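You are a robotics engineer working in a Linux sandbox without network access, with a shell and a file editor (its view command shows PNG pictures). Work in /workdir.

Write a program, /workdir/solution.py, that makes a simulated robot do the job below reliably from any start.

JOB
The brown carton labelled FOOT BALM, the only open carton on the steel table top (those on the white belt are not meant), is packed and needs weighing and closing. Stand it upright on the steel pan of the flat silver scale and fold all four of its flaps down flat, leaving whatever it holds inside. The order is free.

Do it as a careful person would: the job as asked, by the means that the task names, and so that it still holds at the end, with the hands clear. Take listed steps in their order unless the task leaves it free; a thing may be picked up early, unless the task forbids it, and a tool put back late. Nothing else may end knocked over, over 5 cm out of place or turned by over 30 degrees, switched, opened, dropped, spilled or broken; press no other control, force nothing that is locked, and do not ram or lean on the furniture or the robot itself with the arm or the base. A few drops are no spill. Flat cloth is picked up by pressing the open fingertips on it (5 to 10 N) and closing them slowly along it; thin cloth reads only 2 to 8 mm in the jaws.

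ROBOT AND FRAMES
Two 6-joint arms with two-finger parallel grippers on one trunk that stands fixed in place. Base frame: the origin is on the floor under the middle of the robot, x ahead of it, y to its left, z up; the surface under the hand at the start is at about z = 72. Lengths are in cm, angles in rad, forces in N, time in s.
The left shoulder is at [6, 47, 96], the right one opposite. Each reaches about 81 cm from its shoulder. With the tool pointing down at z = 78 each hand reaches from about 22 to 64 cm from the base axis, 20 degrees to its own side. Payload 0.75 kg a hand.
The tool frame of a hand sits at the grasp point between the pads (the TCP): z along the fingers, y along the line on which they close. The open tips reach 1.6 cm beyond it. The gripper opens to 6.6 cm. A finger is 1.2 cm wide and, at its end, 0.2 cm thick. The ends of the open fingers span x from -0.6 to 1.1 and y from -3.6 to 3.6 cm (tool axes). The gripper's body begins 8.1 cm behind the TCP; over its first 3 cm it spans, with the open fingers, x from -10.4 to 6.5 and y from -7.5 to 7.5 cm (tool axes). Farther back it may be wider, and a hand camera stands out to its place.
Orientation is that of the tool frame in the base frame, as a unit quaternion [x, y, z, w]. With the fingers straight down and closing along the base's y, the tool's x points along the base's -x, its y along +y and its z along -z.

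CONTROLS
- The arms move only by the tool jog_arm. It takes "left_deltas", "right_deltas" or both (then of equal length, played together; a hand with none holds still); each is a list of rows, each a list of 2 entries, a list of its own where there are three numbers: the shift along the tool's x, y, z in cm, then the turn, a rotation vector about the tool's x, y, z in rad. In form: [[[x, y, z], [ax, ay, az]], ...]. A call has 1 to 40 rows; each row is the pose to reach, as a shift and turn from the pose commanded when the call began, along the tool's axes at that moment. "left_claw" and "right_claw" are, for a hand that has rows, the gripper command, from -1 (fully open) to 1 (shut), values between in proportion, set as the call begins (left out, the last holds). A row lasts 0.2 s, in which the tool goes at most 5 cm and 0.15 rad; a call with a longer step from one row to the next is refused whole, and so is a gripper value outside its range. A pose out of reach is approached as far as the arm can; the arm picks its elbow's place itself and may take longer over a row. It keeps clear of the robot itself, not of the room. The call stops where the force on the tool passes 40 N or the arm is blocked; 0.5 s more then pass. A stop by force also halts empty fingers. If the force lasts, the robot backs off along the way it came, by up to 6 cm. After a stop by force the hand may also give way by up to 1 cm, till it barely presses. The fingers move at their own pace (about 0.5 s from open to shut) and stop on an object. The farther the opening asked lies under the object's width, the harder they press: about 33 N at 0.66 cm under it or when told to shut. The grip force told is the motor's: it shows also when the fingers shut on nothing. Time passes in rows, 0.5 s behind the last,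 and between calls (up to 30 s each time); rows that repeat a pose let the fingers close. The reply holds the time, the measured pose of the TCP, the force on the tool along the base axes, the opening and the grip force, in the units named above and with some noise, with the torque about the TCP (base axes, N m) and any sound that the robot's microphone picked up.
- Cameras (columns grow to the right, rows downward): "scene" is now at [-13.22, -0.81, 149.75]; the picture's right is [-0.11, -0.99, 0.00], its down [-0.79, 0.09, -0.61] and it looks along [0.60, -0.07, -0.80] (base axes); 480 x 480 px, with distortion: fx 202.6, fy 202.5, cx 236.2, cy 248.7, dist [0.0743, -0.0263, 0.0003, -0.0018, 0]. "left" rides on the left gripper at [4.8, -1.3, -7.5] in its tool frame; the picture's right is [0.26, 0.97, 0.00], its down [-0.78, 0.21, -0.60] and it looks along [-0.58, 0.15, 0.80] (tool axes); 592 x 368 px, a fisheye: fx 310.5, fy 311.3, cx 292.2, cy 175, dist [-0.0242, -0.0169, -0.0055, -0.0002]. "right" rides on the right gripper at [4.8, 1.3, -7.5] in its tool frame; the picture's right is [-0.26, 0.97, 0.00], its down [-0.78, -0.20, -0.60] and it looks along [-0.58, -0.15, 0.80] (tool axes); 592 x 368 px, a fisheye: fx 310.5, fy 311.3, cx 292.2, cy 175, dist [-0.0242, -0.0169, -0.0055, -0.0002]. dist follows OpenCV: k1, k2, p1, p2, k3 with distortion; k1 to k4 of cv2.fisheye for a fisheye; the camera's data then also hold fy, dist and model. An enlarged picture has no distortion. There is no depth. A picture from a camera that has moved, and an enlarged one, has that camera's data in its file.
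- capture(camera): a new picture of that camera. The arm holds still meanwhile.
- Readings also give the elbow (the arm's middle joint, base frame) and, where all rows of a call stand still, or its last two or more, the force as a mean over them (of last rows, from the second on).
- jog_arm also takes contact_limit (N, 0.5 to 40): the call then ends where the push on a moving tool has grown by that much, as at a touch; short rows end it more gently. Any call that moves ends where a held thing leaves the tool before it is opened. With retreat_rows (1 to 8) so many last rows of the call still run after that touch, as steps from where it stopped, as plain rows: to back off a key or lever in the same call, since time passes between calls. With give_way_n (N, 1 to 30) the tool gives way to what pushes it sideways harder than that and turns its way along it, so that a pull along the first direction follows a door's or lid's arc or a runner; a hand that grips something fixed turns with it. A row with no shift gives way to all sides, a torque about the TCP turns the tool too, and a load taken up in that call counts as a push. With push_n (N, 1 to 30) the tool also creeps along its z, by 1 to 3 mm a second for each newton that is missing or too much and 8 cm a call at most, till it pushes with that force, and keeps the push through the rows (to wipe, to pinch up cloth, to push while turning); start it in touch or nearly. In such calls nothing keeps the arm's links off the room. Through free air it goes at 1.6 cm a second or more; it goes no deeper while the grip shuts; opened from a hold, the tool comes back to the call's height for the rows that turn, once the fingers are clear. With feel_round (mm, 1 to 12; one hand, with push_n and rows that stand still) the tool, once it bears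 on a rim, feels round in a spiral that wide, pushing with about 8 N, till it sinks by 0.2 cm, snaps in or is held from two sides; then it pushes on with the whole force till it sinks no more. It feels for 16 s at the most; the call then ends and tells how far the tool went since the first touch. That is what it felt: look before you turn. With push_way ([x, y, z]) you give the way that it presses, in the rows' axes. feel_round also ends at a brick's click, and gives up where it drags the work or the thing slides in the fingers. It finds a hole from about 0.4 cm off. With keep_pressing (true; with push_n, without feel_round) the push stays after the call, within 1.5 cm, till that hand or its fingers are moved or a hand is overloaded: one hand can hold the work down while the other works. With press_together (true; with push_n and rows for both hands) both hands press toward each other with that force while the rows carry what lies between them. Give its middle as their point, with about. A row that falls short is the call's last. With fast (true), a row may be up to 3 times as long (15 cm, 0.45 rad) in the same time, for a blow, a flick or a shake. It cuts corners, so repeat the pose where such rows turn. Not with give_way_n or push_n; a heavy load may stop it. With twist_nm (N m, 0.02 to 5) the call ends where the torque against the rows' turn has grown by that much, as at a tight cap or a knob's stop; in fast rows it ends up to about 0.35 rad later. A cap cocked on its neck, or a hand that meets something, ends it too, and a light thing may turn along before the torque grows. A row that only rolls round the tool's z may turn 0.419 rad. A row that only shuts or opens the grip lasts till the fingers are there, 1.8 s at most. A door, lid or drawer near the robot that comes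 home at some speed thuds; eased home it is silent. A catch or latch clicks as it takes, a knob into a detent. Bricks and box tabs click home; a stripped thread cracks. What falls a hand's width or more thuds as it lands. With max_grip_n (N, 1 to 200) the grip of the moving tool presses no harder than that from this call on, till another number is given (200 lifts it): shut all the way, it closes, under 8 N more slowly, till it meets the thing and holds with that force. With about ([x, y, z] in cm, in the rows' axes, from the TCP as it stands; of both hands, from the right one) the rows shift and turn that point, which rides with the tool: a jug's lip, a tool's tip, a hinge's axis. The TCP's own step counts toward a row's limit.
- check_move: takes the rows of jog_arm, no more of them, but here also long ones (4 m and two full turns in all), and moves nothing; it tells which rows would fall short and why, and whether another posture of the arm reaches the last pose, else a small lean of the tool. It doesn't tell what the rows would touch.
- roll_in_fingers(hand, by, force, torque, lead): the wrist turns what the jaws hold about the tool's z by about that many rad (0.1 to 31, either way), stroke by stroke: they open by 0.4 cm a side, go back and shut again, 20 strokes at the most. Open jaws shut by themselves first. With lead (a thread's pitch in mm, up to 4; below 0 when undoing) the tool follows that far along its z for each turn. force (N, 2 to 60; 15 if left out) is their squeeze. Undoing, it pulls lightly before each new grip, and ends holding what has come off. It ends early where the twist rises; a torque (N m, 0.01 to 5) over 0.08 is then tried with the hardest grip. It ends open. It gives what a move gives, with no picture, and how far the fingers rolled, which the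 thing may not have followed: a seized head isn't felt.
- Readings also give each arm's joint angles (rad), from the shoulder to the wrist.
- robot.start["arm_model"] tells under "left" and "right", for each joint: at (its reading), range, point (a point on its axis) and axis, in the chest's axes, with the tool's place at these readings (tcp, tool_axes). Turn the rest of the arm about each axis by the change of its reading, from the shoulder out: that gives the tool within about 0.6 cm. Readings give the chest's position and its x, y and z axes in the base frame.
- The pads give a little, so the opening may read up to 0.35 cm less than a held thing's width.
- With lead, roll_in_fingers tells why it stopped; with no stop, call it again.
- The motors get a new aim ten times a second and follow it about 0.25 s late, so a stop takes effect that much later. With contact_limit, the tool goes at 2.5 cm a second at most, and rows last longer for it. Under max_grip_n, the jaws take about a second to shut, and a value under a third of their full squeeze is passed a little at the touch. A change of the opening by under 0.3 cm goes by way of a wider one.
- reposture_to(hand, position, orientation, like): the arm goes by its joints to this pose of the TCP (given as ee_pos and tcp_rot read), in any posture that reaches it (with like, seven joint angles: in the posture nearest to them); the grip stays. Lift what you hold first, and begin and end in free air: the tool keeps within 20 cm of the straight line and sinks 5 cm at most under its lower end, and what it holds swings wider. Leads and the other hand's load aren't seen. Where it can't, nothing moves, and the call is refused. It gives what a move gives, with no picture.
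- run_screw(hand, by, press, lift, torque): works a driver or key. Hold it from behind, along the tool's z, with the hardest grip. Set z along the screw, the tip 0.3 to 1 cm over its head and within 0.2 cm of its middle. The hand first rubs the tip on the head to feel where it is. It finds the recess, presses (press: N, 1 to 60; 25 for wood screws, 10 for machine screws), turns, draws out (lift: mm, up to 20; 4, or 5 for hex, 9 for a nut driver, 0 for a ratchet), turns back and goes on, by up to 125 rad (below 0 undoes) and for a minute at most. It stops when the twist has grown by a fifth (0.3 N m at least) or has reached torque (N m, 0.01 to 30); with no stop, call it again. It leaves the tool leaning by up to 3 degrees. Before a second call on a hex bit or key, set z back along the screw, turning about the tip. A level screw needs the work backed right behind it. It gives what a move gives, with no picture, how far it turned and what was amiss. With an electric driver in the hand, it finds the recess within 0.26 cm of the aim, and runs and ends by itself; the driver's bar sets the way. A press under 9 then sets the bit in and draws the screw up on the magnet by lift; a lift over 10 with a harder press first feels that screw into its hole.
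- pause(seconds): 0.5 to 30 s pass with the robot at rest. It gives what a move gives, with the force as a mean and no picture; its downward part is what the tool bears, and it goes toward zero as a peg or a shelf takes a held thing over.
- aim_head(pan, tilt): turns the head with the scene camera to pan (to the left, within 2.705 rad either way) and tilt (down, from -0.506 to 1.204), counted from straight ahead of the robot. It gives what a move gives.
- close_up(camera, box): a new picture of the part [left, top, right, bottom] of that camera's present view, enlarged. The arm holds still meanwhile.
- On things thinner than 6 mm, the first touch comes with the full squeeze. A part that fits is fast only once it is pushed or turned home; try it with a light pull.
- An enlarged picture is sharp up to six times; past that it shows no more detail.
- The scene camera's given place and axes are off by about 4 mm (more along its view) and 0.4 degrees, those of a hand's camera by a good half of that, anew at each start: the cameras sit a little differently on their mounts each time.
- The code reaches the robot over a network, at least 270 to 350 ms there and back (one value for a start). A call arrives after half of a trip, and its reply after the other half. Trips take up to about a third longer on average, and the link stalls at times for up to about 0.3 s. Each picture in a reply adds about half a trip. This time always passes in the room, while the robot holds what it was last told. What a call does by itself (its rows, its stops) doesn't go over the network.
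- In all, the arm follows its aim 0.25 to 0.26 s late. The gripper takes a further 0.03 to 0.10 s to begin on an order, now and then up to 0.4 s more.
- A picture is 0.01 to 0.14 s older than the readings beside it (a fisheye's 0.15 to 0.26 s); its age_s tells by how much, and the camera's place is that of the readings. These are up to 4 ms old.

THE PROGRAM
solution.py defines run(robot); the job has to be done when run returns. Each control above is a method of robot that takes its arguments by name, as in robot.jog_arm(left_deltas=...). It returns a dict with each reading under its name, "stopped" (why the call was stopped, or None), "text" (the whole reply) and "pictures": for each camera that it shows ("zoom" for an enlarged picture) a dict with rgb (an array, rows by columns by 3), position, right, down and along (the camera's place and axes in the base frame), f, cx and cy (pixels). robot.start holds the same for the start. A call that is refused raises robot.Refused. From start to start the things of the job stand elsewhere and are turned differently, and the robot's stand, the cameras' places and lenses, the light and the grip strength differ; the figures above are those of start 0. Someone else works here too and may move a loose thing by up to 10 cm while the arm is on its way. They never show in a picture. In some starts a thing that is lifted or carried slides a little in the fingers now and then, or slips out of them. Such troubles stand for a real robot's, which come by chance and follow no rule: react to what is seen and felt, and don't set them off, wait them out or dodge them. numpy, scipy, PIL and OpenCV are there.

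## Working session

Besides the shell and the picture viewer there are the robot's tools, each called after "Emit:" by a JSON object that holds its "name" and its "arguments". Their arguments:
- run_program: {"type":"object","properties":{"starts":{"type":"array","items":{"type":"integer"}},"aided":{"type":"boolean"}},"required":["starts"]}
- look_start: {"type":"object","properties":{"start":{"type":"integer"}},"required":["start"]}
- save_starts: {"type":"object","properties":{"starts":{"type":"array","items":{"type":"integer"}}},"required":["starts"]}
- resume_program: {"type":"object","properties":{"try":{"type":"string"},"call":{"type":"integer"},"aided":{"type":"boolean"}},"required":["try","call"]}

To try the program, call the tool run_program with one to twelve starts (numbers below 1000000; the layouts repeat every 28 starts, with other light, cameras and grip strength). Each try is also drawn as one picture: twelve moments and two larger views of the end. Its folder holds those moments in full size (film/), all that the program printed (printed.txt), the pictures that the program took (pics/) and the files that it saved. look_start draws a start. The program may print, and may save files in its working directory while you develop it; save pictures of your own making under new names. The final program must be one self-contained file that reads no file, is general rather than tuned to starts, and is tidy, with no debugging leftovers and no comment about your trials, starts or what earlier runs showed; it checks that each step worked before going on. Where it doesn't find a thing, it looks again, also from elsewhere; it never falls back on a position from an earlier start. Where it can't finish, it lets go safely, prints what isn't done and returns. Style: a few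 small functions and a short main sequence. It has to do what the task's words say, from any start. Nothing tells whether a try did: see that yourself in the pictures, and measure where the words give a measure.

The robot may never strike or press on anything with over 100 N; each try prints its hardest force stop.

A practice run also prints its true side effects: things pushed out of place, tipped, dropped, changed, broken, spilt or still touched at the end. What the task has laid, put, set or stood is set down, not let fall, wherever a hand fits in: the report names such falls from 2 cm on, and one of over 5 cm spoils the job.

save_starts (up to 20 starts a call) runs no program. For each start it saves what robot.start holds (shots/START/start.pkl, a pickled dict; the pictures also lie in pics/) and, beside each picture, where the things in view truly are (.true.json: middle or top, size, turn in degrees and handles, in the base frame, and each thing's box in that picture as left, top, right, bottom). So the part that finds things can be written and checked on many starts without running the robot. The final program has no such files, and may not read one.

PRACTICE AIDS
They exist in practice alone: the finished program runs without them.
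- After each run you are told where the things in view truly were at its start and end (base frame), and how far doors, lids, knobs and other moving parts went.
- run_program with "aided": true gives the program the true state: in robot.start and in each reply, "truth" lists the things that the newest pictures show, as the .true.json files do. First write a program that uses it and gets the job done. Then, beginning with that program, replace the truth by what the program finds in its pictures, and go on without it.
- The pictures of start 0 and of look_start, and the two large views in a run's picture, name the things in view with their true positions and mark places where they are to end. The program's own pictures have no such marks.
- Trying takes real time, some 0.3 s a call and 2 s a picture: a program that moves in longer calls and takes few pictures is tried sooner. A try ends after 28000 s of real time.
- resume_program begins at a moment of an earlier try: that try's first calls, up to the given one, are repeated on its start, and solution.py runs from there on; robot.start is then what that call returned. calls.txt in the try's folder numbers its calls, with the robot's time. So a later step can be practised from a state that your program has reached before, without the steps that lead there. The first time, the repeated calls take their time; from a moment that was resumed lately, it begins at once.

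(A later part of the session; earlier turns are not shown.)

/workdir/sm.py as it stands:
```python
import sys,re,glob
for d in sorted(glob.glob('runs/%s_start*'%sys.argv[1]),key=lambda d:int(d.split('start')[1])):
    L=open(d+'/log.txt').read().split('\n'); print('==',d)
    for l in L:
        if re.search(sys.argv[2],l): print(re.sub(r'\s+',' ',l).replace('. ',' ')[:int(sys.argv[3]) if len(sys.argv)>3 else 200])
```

Emit:
{"name": "run_program", "arguments": {"starts": [13,22,25,11], "aided": true}}

```text
start 13: the program ran to its end; ended at 207 s after 107 calls; force stops 0; side effects: none; picture: runs/009_start13/film.png
truly, at the start (base frame, cm): cardboard carton middle [44.5, 18.7, 77.7], turned 101.0 degrees; check scale pan top [44.8, -17.0, 73.8], turned -90.0 degrees; left carton flap middle [46.2, 9.5, 86.5], turned to 0.0 degrees (shut 90.0, open 0.0); right carton flap middle [42.7, 28.3, 86.5], turned to -7.0 degrees (shut 90.0, open 0.0); front carton flap middle [51.9, 20.1, 86.8], turned to -10.0 degrees (shut 90.0, open 0.0); back carton flap middle [37.4, 17.4, 86.8], turned to -4.0 degrees (shut 90.0, open 0.0); tube cap middle [48.8, 12.7, 74.5], turned -169.0 degrees; check scale middle [43.0, -17.0, 72.9], turned -90.0 degrees; foot balm tube middle [41.7, 16.9, 73.6], turned 11.0 degrees; check scale tare button middle [33.1, -24.1, 73.9], slid to -0.0 (shut 0.0, open 0.2); foot balm tube middle [47.3, 20.4, 73.6], turned -169.0 degrees; tube cap middle [61.2, -17.6, 74.0], turned -89.0 degrees; body cream tube middle [67.4, -11.0, 73.0], turned -87.0 degrees; body cream tube middle [69.1, -17.5, 73.0], turned -89.0 degrees
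truly, at the end (base frame, cm): cardboard carton middle [44.2, -16.7, 79.5], turned -90.0 degrees; check scale pan top [44.8, -17.0, 73.8], turned -90.0 degrees; left carton flap middle [44.2, -10.7, 84.5], turned to 97.7 degrees (shut 90.0, open 0.0); right carton flap middle [44.3, -22.7, 84.7], turned to 94.9 degrees (shut 90.0, open 0.0); front carton flap middle [40.6, -16.7, 85.3], turned to 90.5 degrees (shut 90.0, open 0.0); back carton flap middle [47.8, -16.7, 85.3], turned to 90.4 degrees (shut 90.0, open 0.0); lot card middle [33.5, -61.0, 72.1], turned -90.0 degrees; check scale tare button middle [33.1, -24.1, 73.9], slid to -0.0 (shut 0.0, open 0.2); rubber stamp middle [47.0, -58.0, 75.9], turned -85.0 degrees; foot balm tube middle [41.1, -17.5, 75.4], turned 0.0 degrees; ink pad middle [46.0, -69.5, 72.8], turned -90.0 degrees
truly, parts that move: left carton flap turns from 90 (shut) to 0 (open) degrees: 0 at the start, 0 to 98 on the way, 97.7 at the end; right carton flap turns from 90 (shut) to 0 (open) degrees: -7 at the start, -7 to 95.3 on the way, 94.9 at the end; front carton flap turns from 90 (shut) to 0 (open) degrees: -10 at the start, -10 to 90.6 on the way, 90.5 at the end; back carton flap turns from 90 (shut) to 0 (open) degrees: -4 at the start, -4 to 90.7 on the way, 90.4 at the end; check scale tare button slides from 0 (shut) to 2 (open) mm: -0 at the start, -0 to -0 on the way, -0 at the end; carton belt button slides from 0 (shut) to 4 (open) mm: -0 at the start, -0 to -0 on the way, -0 at the end
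The carton stands on the scale with its four flaps folded down.

start 22: the program ran to its end; ended at 205 s after 113 calls; force stops 0; side effects: none; picture: runs/009_start22/film.png
truly, at the start (base frame, cm): cardboard carton middle [31.2, 23.0, 77.7], turned -146.0 degrees; check scale pan top [34.8, -17.0, 73.8], turned -90.0 degrees; left carton flap middle [38.9, 28.3, 86.5], turned to 0.0 degrees (shut 90.0, open 0.0); right carton flap middle [23.1, 17.5, 86.5], turned to -7.0 degrees (shut 90.0, open 0.0); front carton flap middle [26.9, 29.2, 86.8], turned to -10.0 degrees (shut 90.0, open 0.0); back carton flap middle [35.3, 17.1, 86.8], turned to -4.0 degrees (shut 90.0, open 0.0); tube cap middle [27.4, 16.6, 74.5], turned 124.0 degrees; check scale middle [33.0, -17.0, 72.9], turned -90.0 degrees; tube cap middle [35.0, 29.4, 74.5], turned -56.0 degrees; foot balm tube middle [33.9, 21.1, 73.6], turned 124.0 degrees; foot balm tube middle [28.5, 24.9, 73.6], turned -56.0 degrees; check scale tare button middle [23.1, -24.1, 73.9], slid to -0.0 (shut 0.0, open 0.2); tube cap middle [51.2, -17.6, 74.0], turned -89.0 degrees; body cream tube middle [57.4, -11.0, 73.0], turned -87.0 degrees; tube cap middle [43.8, 67.9, 75.5], turned 90.0 degrees; taped carton middle [65.0, 5.0, 77.8], turned -95.0 degrees
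truly, at the end (base frame, cm): cardboard carton middle [34.9, -17.1, 79.5], turned -90.0 degrees; check scale pan top [34.8, -17.0, 73.8], turned -90.0 degrees; left carton flap middle [34.8, -11.1, 84.9], turned to 90.9 degrees (shut 90.0, open 0.0); right carton flap middle [34.9, -23.1, 84.9], turned to 90.9 degrees (shut 90.0, open 0.0); front carton flap middle [31.2, -17.1, 85.3], turned to 90.3 degrees (shut 90.0, open 0.0); back carton flap middle [38.5, -17.1, 85.3], turned to 90.4 degrees (shut 90.0, open 0.0); rubber stamp middle [37.0, -58.0, 75.9], turned -85.0 degrees; tube cap middle [36.0, -24.0, 76.3], turned -175.0 degrees; lot card middle [23.5, -61.0, 72.1], turned -90.0 degrees; check scale tare button middle [23.1, -24.1, 73.9], slid to -0.0 (shut 0.0, open 0.2); foot balm tube middle [30.5, -18.2, 75.4], turned 2.0 degrees; foot balm tube middle [35.3, -16.1, 75.4], turned -175.0 degrees; ink pad middle [36.0, -69.5, 72.8], turned -90.0 degrees; belt speed switch middle [61.1, -52.5, 80.0], turned to -40.0 degrees (shut -40.0, open 40.0); check scale middle [33.0, -17.0, 72.9], turned -90.0 degrees; tube cap middle [43.8, 67.9, 75.5], turned 90.0 degrees
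truly, parts that move: left carton flap turns from 90 (shut) to 0 (open) degrees: 0 at the start, -0.3 to 91.2 on the way, 90.9 at the end; right carton flap turns from 90 (shut) to 0 (open) degrees: -7 at the start, -7 to 91.1 on the way, 90.9 at the end; front carton flap turns from 90 (shut) to 0 (open) degrees: -10 at the start, -10 to 90.6 on the way, 90.3 at the end; back carton flap turns from 90 (shut) to 0 (open) degrees: -4 at the start, -13.2 to 90.5 on the way, 90.4 at the end; check scale tare button slides from 0 (shut) to 2 (open) mm: -0 at the start, -0 to -0 on the way, -0 at the end; belt speed switch turns from -40 (shut) to 40 (open) degrees: -40 at the start, -40 to -40 on the way, -40 at the end; carton belt button slides from 0 (shut) to 4 (open) mm: -0 at the start, -0 to -0 on the way, -0 at the end; tray belt button slides from 0 (shut) to 4 (open) mm: -0 at the start, -0 to -0 on the way, -0 at the end
The carton stands on the scale with its four flaps folded down.

start 25: the program ran to its end; ended at 187 s after 101 calls; force stops 0; side effects: none; picture: runs/009_start25/film.png
truly, at the start (base frame, cm): cardboard carton middle [48.6, 11.0, 77.7], turned 29.0 degrees; check scale pan top [44.8, -17.0, 73.8], turned -90.0 degrees; left carton flap middle [40.4, 6.4, 86.5], turned to 0.0 degrees (shut 90.0, open 0.0); right carton flap middle [57.1, 15.7, 86.5], turned to -7.0 degrees (shut 90.0, open 0.0); front carton flap middle [52.3, 4.4, 86.8], turned to -10.0 degrees (shut 90.0, open 0.0); back carton flap middle [45.1, 17.3, 86.8], turned to -4.0 degrees (shut 90.0, open 0.0); tube cap middle [44.3, 5.0, 74.5], turned 119.0 degrees; check scale middle [43.0, -17.0, 72.9], turned -90.0 degrees; check scale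 tare button middle [33.1, -24.1, 73.9], slid to -0.0 (shut 0.0, open 0.2); foot balm tube middle [51.2, 8.9, 73.6], turned 119.0 degrees; foot balm tube middle [46.0, 13.1, 73.6], turned -61.0 degrees; tube cap middle [61.2, -17.6, 74.0], turned -89.0 degrees; body cream tube middle [67.4, -11.0, 73.0], turned -87.0 degrees; body cream tube middle [69.1, -17.5, 73.0], turned -89.0 degrees
truly, at the end (base frame, cm): cardboard carton middle [44.8, -17.0, 79.5], turned -90.0 degrees; check scale pan top [44.8, -17.0, 73.8], turned -90.0 degrees; left carton flap middle [44.8, -11.0, 84.8], turned to 93.1 degrees (shut 90.0, open 0.0); right carton flap middle [44.7, -23.0, 84.9], turned to 91.4 degrees (shut 90.0, open 0.0); front carton flap middle [41.2, -17.0, 85.3], turned to 90.4 degrees (shut 90.0, open 0.0); back carton flap middle [48.4, -17.0, 85.3], turned to 90.3 degrees (shut 90.0, open 0.0); lot card middle [33.5, -61.0, 72.1], turned -90.0 degrees; check scale tare button middle [33.1, -24.1, 73.9], slid to -0.0 (shut 0.0, open 0.2); rubber stamp middle [47.0, -58.0, 75.9], turned -85.0 degrees; foot balm tube middle [41.2, -18.0, 75.4], turned -1.0 degrees; ink pad middle [46.0, -69.5, 72.8], turned -90.0 degrees
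truly, parts that move: left carton flap turns from 90 (shut) to 0 (open) degrees: 0 at the start, 0 to 93.3 on the way, 93.1 at the end; right carton flap turns from 90 (shut) to 0 (open) degrees: -7 at the start, -7 to 91.8 on the way, 91.4 at the end; front carton flap turns from 90 (shut) to 0 (open) degrees: -10 at the start, -10.1 to 90.5 on the way, 90.4 at the end; back carton flap turns from 90 (shut) to 0 (open) degrees: -4 at the start, -4.9 to 90.6 on the way, 90.3 at the end; check scale tare button slides from 0 (shut) to 2 (open) mm: -0 at the start, -0 to -0 on the way, -0 at the end; carton belt button slides from 0 (shut) to 4 (open) mm: -0 at the start, -0 to -0 on the way, -0 at the end
The carton stands on the scale with its four flaps folded down.

start 11: the program ran to its end; ended at 155 s after 77 calls; force stops 0; side effects: none; picture: runs/009_start11/film.png
truly, at the start (base frame, cm): cardboard carton middle [30.5, 7.2, 77.7], turned -23.0 degrees; check scale pan top [39.8, -22.0, 73.8], turned -90.0 degrees; left carton flap middle [21.9, 10.9, 86.5], turned to -0.0 degrees (shut 90.0, open 0.0); right carton flap middle [39.5, 3.3, 86.5], turned to -7.0 degrees (shut 90.0, open 0.0); front carton flap middle [27.5, 0.3, 86.8], turned to -10.0 degrees (shut 90.0, open 0.0); back carton flap middle [33.3, 13.8, 86.8], turned to -4.0 degrees (shut 90.0, open 0.0); foot balm tube middle [30.4, 3.9, 73.6], turned 67.0 degrees; tube cap middle [23.1, 7.0, 74.5], turned 67.0 degrees; foot balm tube middle [30.6, 10.5, 73.6], turned -113.0 degrees; tube cap middle [37.9, 7.4, 74.5], turned -113.0 degrees; check scale middle [38.0, -22.0, 72.9], turned -90.0 degrees; check scale tare button middle [28.1, -29.1, 73.9],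 slid to -0.0 (shut 0.0, open 0.2)
truly, at the end (base frame, cm): cardboard carton middle [39.8, -21.8, 79.5], turned -90.0 degrees; check scale pan top [39.8, -22.0, 73.8], turned -90.0 degrees; left carton flap middle [39.8, -15.8, 84.7], turned to 94.0 degrees (shut 90.0, open 0.0); right carton flap middle [39.9, -27.8, 84.8], turned to 92.3 degrees (shut 90.0, open 0.0); front carton flap middle [36.2, -21.9, 85.3], turned to 90.3 degrees (shut 90.0, open 0.0); back carton flap middle [43.4, -21.8, 85.3], turned to 90.5 degrees (shut 90.0, open 0.0); check scale tare button middle [28.1, -29.1, 73.9], slid to -0.0 (shut 0.0, open 0.2); tube cap middle [42.9, -28.5, 76.3], turned -179.0 degrees; rubber stamp middle [42.0, -63.0, 75.9], turned -85.0 degrees; foot balm tube middle [36.7, -23.1, 75.4], turned 1.0 degrees; lot card middle [28.5, -66.0, 72.1], turned -90.0 degrees; foot balm tube middle [42.9, -20.6, 75.4], turned -179.0 degrees; check scale middle [38.0, -22.0, 72.9], turned -90.0 degrees; carton belt button middle [58.0, -54.5, 79.1], slid to -0.0 (shut 0.0, open 0.4); tube cap middle [48.8, 62.9, 75.5], turned 90.0 degrees; tube cap middle [36.6, -15.1, 76.3], turned 1.0 degrees
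truly, parts that move: left carton flap turns from 90 (shut) to 0 (open) degrees: -0 at the start, -0 to 94.5 on the way, 94 at the end; right carton flap turns from 90 (shut) to 0 (open) degrees: -7 at the start, -7 to 92.6 on the way, 92.3 at the end; front carton flap turns from 90 (shut) to 0 (open) degrees: -10 at the start, -10 to 90.5 on the way, 90.3 at the end; back carton flap turns from 90 (shut) to 0 (open) degrees: -4 at the start, -4.1 to 90.6 on the way, 90.5 at the end; check scale tare button slides from 0 (shut) to 2 (open) mm: -0 at the start, -0 to -0 on the way, -0 at the end; carton belt button slides from 0 (shut) to 4 (open) mm: -0 at the start, -0 to -0 on the way, -0 at the end; tray belt button slides from 0 (shut) to 4 (open) mm: -0 at the start, -0 to -0 on the way, -0 at the end
The carton stands on the scale with its four flaps folded down.
```

```bash
cd /workdir && sed -i "s/    for l in L:/    for l in L:\n        l=re.sub(r'(TRUE.*) flaps \\\\[.*',r'\\\\1',l) if 'held' in l else l/" sm.py; python3 sm.py 009 "held|set_down|^plan|take_hold F|carry F" 170
```

```text
== runs/009_start11
plan right 1 [ 40.2 -21.8 73.8] tilt [0 0.] yaw 91.0 flaps [ -2 -11 -5 -2.]
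 held True [30.89 6.88 75.88] tilt [ 2.5 -0.2] yaw 154.5 off [0.02 0.21 2.33] trim [ 1.6 -0.9] clarity 0.59 TRUE [30.8, 7.0, 81.5] yaw -25.0 tilt 3 foot 75.4
 held True [34.17 1.46 76.15] tilt [1.6 0 ] yaw 142.1 off [-0.05 0.18 2.24] trim [ 2.4 -1.5] clarity 0.58 TRUE [34.1, 1.5, 81.6] yaw -38.0 tilt 2 foot 75.7
 held True [36.6 -7 75.95] tilt [ 0.6 -0.8] yaw 121.5 off [0.16 0.23 2.1 ] trim [ 2.2 -2.2] clarity 0.58 TRUE [36.4, -7.2, 81.5] yaw -59.0 tilt 1 foot 75.6
 held True [ 38.52 -14.22 75.94] tilt [ 0.3 -1.5] yaw 105.0 off [0.23 0.26 2.08] trim [ 1.2 -2.6] clarity 0.61 TRUE [38.3, -14.5, 81.4] yaw -75.0 tilt 2 foot 75.4
 held True [ 40.2 -21.71 76.19] tilt [-0.4 -0.9] yaw 88.1 off [0.2 0.37 1.98] trim [ 0.6 -2.3] clarity 0.59 TRUE [39.8, -22.0, 81.6] yaw -92.0 tilt 1 foot 75.7
set_down None [ 40.32 -21.64 73.8 ] tilt [-0.7 -0.3] yaw 91.0 flaps [-2 -0 -5 -2.] clarity 0.57 TRUE [39.8, -21.9, 79.5] yaw -89.0 tilt 0 foot 73.8 flaps [-7.0, -4.1, 0.0
== runs/009_start13
plan left 1 [36.8 4.8 72 ] tilt [0 0.] yaw 0.0 flaps [ -9 -3 -0 -13.]
 held True [43.45 19.37 75.97] tilt [ 1.9 -0.3] yaw 107.4 off [-0.7 -0.18 2.28] trim [ 0.2 -1.3] clarity 0.66 TRUE [43.6, 19.3, 81.5] yaw 107.0 tilt 3 foot 75.5
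 held True [35.75 18.38 75 ] tilt [1.3 0.7] yaw 101.9 off [-0.77 -0.26 1.36] trim [ 0.8 -2.1] clarity 0.68 TRUE [35.7, 18.3, 80.9] yaw 102.0 tilt 2 foot 74.9
 held True [36.89 14.16 76.52] tilt [-2.7 -0.4] yaw 73.4 off [-0.68 -0.31 1.55] trim [ 1.1 -0.2] clarity 0.64 TRUE [36.6, 14.2, 82.1] yaw 73.0 tilt 2 foot 76.1
 held True [37.72 10.98 75.75] tilt [-1.9 -0.8] yaw 51.0 off [-0.12 -0.42 1.47] trim [1.5 1.2] clarity 0.63 TRUE [37.5, 11.0, 81.4] yaw 51.0 tilt 2 foot 75.4
 held True [38.26 7.2 75.74] tilt [-1.7 -1.9] yaw 28.5 off [ 0.21 -0.76 1.38] trim [1.9 2.9] clarity 0.60 TRUE [37.9, 7.2, 81.5] yaw 28.0 tilt 3 foot 75.3
 held True [38.77 3.24 75.38] tilt [-3 -1.9] yaw 6.1 off [ 0.73 -1.07 0.95] trim [3.9 4.5] clarity 0.56 TRUE [38.1, 3.5, 81.6] yaw 6.0 tilt 3 foot 75.3
set_down None [36.44 4.41 72 ] tilt [-0.8 -0.2] yaw -0.4 flaps [ -9 -0 -0 -12.] clarity 0.56 TRUE [36.3, 4.5, 77.7] yaw 0.0 tilt 0 foot 72.0 flaps [-7.0, -3.1, -0.0, -9.9
plan right 3 [ 44.8 -17.2 73.8] tilt [0 0.] yaw -90.0 flaps [ -8 -4 -0 -10.]
 held True [36.43 3.86 75.07] tilt [-4 0.3] yaw -3.1 off [-0.1 0.17 2 ] trim [ 2.8 -0.4] clarity 0.68 TRUE [36.5, 4.3, 80.6] yaw -3.0 tilt 4 foot 74.4
 held True [38.63 -0.97 76.16] tilt [-0.5 0.4] yaw -24.9 off [-0.01 0.11 1.9 ] trim [ 3 -0.8] clarity 0.61 TRUE [38.6, -0.9, 81.8] yaw -24.0 tilt 1 foot 76.0
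 held True [41 -6.3 76.16] tilt [0.1 0.8] yaw -47.2 off [0.22 0.12 1.8 ] trim [ 2.5 -1.1] clarity 0.59 TRUE [40.8, -6.3, 82.0] yaw -47.0 tilt 1 foot 76.1
 held True [ 43.1 -11.65 76.43] tilt [1.5 1 ] yaw -70.3 off [0.04 0.17 1.92] trim [ 1.5 -0.4] clarity 0.58 TRUE [42.9, -11.6, 82.0] yaw -69.0 tilt 2 foot 76.0
 held True [ 45.8 -17.3 75.76] tilt [0.6 1.2] yaw -92.1 off [0.77 0.01 1.28] trim [0.7 0.1] clarity 0.57 TRUE [45.1, -17.1, 82.0] yaw -92.0 tilt 1 foot 76.0
set_down None [ 44.53 -16.93 73.8 ] tilt [ 1.5 -0.4] yaw -90.2 flaps [-8 -4 -0 -0.] clarity 0.59 TRUE [44.2, -16.7, 79.5] yaw -90.0 tilt 0 foot 73.8 flaps [-6.9, -2.9, -0
== runs/009_start22
plan left 1 [33 5.6 72 ] tilt [0 0.] yaw 0.0 flaps [ -1 -10 -7 -4.]
 held True [31.09 24.09 75.97] tilt [0.3 0.5] yaw 36.2 off [-0.08 0.19 2.2 ] trim [ 0.1 -0.4] clarity 0.70 TRUE [31.1, 23.2, 81.8] yaw -144.0 tilt 1 foot 76.0
 held True [33.31 18.79 75.39] tilt [-0.2 1.2] yaw 25.9 off [0.26 0.25 1.28] trim [ 0.6 -1.1] clarity 0.61 TRUE [33.1, 17.9, 81.4] yaw -155.0 tilt 2 foot 75.4
 held True [33.27 11.06 75.42] tilt [0.2 0.3] yaw 10.6 off [ 0.42 -0.1 1.31] trim [ 0.4 -1.3] clarity 0.52 TRUE [32.9, 10.4, 81.5] yaw -168.0 tilt 0 foot 75.7
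 held True [32.65 5.31 76.13] tilt [-0.1 0.2] yaw -1.5 off [-0.03 -0.39 2.06] trim [ 0.5 -1.4] clarity 0.47 TRUE [32.8, 4.9, 81.4] yaw -180.0 tilt 1 foot 75.6
set_down None [33.52 5.74 72 ] tilt [ 0.2 -0.4] yaw 1.0 flaps [-1 -0 -7 -4.] clarity 0.51 TRUE [33.3, 5.1, 77.7] yaw -178.0 tilt 0 foot 72.0 flaps [-6.8, -5.6, -0.3, -6.6
plan right 3 [ 35.2 -16.4 73.8] tilt [0 0.] yaw 90.0 flaps [-1 -7 -8 -6.]
 held True [32.97 5.68 75.59] tilt [-1.9 1.1] yaw 3.3 off [-0.28 0.22 1.81] trim [ 1.4 -0.7] clarity 0.65 TRUE [32.9, 5.1, 81.2] yaw -177.0 tilt 2 foot 75.1
 held False [34.27 -0.28 73.04] tilt [-3.9 1.4] yaw 26.2 off [ 0.29 -0.07 -1.3 ] trim [ 4.3 -0.3] clarity 0.46 TRUE [34.1, -1.1, 79.2] yaw -158.0 tilt 10 foot 72.2
carry False [34.27 -0.28 73.04] tilt [-3.9 1.4] yaw 26.2 flaps [-1 -7 -8 -0.] clarity 0.46 
plan right 3 [ 35.2 -16.4 73.8] tilt [0 0.] yaw 90.0 flaps [ -3 -9 -7 -12.]
 held True [34.8 -0.23 76.26] tilt [-1.6 2.2] yaw 22.2 off [0.26 0.13 1.81] trim [ 1.6 -1 ] clarity 0.66 TRUE [34.6, -0.7, 82.3] yaw -158.0 tilt 3 foot 76.0
 held True [34.68 -5.27 76.27] tilt [ 0.4 -0.6] yaw 44.8 off [ 0.22 -0.17 1.56] trim [ 1.1 -0.9] clarity 0.61 TRUE [34.3, -6.0, 82.3] yaw -135.0 tilt 0 foot 76.6
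 held True [ 34.69 -10.57 76.44] tilt [-0.3 -2 ] yaw 68.6 off [ 0.4 -0.16 1.6 ] trim [-0.1 -0.2] clarity 0.57 TRUE [34.1, -11.4, 82.5] yaw -113.0 tilt 1 foot 76.6
 held True [ 34.1 -15.93 77.05] tilt [-0 -1.7] yaw 89.7 off [ 0.27 -0.28 2.1 ] trim [-1.4 -0.2] clarity 0.54 TRUE [33.8, -16.7, 82.6] yaw -90.0 tilt 1 foot 76.8
set_down None [ 35.13 -16.36 73.8 ] tilt [ 0.5 -0.8] yaw 90.4 flaps [-3 -9 -7 -0.] clarity 0.57 TRUE [34.8, -17.1, 79.5] yaw -90.0 tilt 0 foot 73.8 flaps [-7.0, -5.9, -0.
== runs/009_start25
plan left 1 [35.8 6 72 ] tilt [0 0.] yaw -0.0 flaps [-4 -3 -1 -9.]
 held True [47.56 13.25 75.98] tilt [0.9 0.3] yaw 34.1 off [-0.61 1.01 2.05] trim [-0.4 -0.5] clarity 0.57 TRUE [48.5, 12.4, 81.8] yaw 34.0 tilt 1 foot 75.9
 held True [39.51 13.45 75.91] tilt [ 0.8 -0.6] yaw 34.5 off [-0.69 0.98 2.15] trim [-1.1 -0.5] clarity 0.57 TRUE [40.2, 12.5, 81.6] yaw 34.0 tilt 1 foot 75.8
 held True [36.35 10.91 76.11] tilt [-0 -0.1] yaw 24.1 off [0 0.94 1.56] trim [-1.1 -0.4] clarity 0.57 TRUE [36.6, 10.0, 82.5] yaw 24.0 tilt 1 foot 76.7
 held True [35.73 6.68 76.32] tilt [-0.6 -0.4] yaw 4.3 off [-0.59 0.84 2.34] trim [-0.7 -0.1] clarity 0.56 TRUE [36.5, 5.9, 81.9] yaw 4.0 tilt 1 foot 76.0
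set_down None [35.75 6.16 72 ] tilt [0.2 0.2] yaw -0.2 flaps [ -4 -1 -1 -10.] clarity 0.63 TRUE [36.5, 5.3, 77.7] yaw 0.0 tilt 0 foot 72.0 flaps [-7.0, -3.9, -0.0, -10.1]
plan right 3 [ 43.8 -16 73.8] tilt [0 0.] yaw -90.0 flaps [ -4 -3 0 -10.]
 held True [35.68 6.27 75.46] tilt [-2.4 0.9] yaw -0.9 off [0.11 0.68 1.94] trim [ 1.6 -0.7] clarity 0.59 TRUE [36.5, 5.7, 81.1] yaw -1.0 tilt 3 foot 74.9
 held True [37.73 0.57 75.85] tilt [-1 0.6] yaw -23.6 off [0.05 0.38 1.84] trim [ 2.1 -1.3] clarity 0.56 TRUE [38.5, -0.2, 81.6] yaw -24.0 tilt 1 foot 75.7
 held True [39.42 -4.81 76.28] tilt [0 0.4] yaw -47.2 off [-0.38 0.21 2.03] trim [ 1.9 -1.5] clarity 0.53 TRUE [40.3, -5.6, 81.9] yaw -47.0 tilt 0 foot 76.1
 held True [ 41.45 -10.22 76.18] tilt [1.4 1.3] yaw -68.6 off [-0.57 0.1 1.84] trim [ 0.7 -0.9] clarity 0.56 TRUE [42.2, -11.2, 81.8] yaw -68.0 tilt 1 foot 75.9
 held True [ 43.12 -15.81 76.01] tilt [1 1.1] yaw -91.1 off [-0.75 0.11 1.62] trim [-0 -0.2] clarity 0.52 TRUE [43.7, -16.8, 81.8] yaw -91.0 tilt 1 foot 75.9
set_down None [ 43.94 -16 73.8 ] tilt [1.1 0.4] yaw -89.7 flaps [-4 -3 0 -0.] clarity 0.54 TRUE [44.7, -17.0, 79.5] yaw -90.0 tilt 0 foot 73.8 flaps [-7.0, -4.9, 0.0, -6.
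```

```bash
cd /workdir && awk '/plan right/{c++} c==1' runs/009_start22/log.txt | sed 's/   */ /g' | cut -c1-200; ls runs/009_start22/*.pkl | sed 's/.*\///' | tr '\n' ' '; cat > dv.py <<'E'
import sys,pickle,glob,cv2,numpy as np
run=sys.argv[1]; ims=[]
for k in sys.argv[2:]:
    f=glob.glob('runs/%s/d%02d_*.pkl'%(run,int(k)))[0]; im=pickle.load(open(f,'rb'))['pic']['rgb'][:,:,::-1].copy(); cv2.putText(im,f.split('/')[-1][:-4],(4,16),0,.55,(0,0,255),1); ims.append(im)
n=4 if len(ims)>6 else 3 if len(ims)>4 else len(ims)
while len(ims)%n: ims.append(ims[0]*0)
cv2.imwrite('v/b.png',np.vstack([np.hstack(ims[k:k+n]) for k in range(0,len(ims),n)]))
E
python3 dv.py 009_start22 18 19 20 23
```

```text
plan right 3 [ 35.2 -16.4 73.8] tilt [0. 0.] yaw 90.0 flaps [-1. -7. -8. -6.]
 grip (-0.8,) open 5.93 gf 0.1 None
 [60] r move to [33.75 -1.44 92.98 0.04] err [-0.28 0.14 -0.72] -0.4deg F [-11. -20. -4.] open 5.93 gf 0 
 [62] r move to [33.75 -1.44 92.98 0.04] err [-0.02 0.18 0.09] 0.4deg F [ 2. 2. -7.] open 5.93 gf 0 
 [64] r move to [33.75 -1.44 84.48 0.04] err [-0.02 -0.24 -0.3 ] 0.1deg F [1. 1. 6.] open 5.93 gf 0 
 [66] r move to [33.74 -1.04 81.48 0.04] err [0.27 0.29 0.33] -0.3deg F [-10. -17. 3.] open 5.93 gf 0 
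 grip (1,) open 0.2 gf 33.5 None
take_hold True [33.46 5.88 72. ] tilt [ 0. -0.] yaw 2.3 flaps [-1. -7. -8. -6.] clarity 0.71 
 [70] r move to [34.04 -0.71 85.98 0.04] err [-0.19 -0.35 -0.5 ] 0.3deg F [ 0. 2. -11.] open 0.20 gf 33 
 held True [32.97 5.68 75.59] tilt [-1.9 1.1] yaw 3.3 off [-0.28 0.22 1.81] trim [ 1.4 -0.7] clarity 0.65 TRUE [32.9, 5.1, 81.2] yaw -177.0 tilt 2 foot 75.1 flaps [-6.8, -5.5, -0.3, -6.7]
 [73] r move to [36.9 -5.59 85.98 0.42] err [ 0.06 -0. 0.28] -0.8deg F [13. 18. -3.] open 0.20 gf 33 
 held False [34.27 -0.28 73.04] tilt [-3.9 1.4] yaw 26.2 off [ 0.29 -0.07 -1.3 ] trim [ 4.3 -0.3] clarity 0.46 TRUE [34.1, -1.1, 79.2] yaw -158.0 tilt 10 foot 72.2 flaps [-7.0, -12.7, -0.2, -8.3]
carry False [34.27 -0.28 73.04] tilt [-3.9 1.4] yaw 26.2 flaps [-1. -7. -8. -0.] clarity 0.46 
 grip (-0.3,) open 4.29 gf 0.1 None
 [77] r move to [36.92 -5.61 96. 0.41] err [0.11 0.13 0.25] -0.1deg F [ 0. 2. -6.] open 4.29 gf 0 
 [80] r move to [ 28. -45. 104. 0.] err [-0.14 -0.13 -0.29] 0.3deg F [11. 0. 4.] open 4.29 gf 0 
 match 0.33 [ 35.2 -16.4 73.8 0. ]
 match 0.33 [ 35.2 -16.6 73.8 0. ]
scale [ 35.2 -16.4 73.8 0. ] [34.8, -17.0, 73.8]
carton [34.98 -1.3 72.96] tilt [-6.4 2.5] yaw 21.9 flaps [ -3. -9. -7. -12.] clarity 0.67 TRUE [34.7, -1.4, 78.9] yaw -159.0 tilt 7 foot 72.0 flaps [-7.0, -11.1, -0.2, -8.2]
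d00_.pkl d01_find_scale.pkl d02_find_scale.pkl d03_find_carton.pkl d04_find_carton.pkl d05_find_carton.pkl d06_take_hold.pkl d07_take_hold.pkl d08_watch_held.pkl d09_watch_held.pkl d10_watch_held.pkl d11_watch_held.pkl d12_set_down.pkl d13_find_scale.pkl d14_find_scale.pkl d15_find_carton.pkl d16_take_hold.pkl d17_take_hold.pkl d18_watch_held.pkl d19_watch_held.pkl d20_find_scale.pkl d21_find_scale.pkl d22_find_carton.pkl d23_take_hold.pkl d24_take_hold.pkl d25_watch_held.pkl d26_watch_held.pkl d27_watch_held.pkl d28_watch_held.pkl d29_set_down.pkl d30_find_scale.pkl d31_find_scale.pkl d32_find_carton.pkl d33_find_carton.pkl d34_find_carton.pkl d35_find_carton.pkl d36_find_carton.pkl 
```

```bash
cd /workdir && python3 dv.py 009_start22 0 18 19 22 24 36
```

```text
(no output)
```

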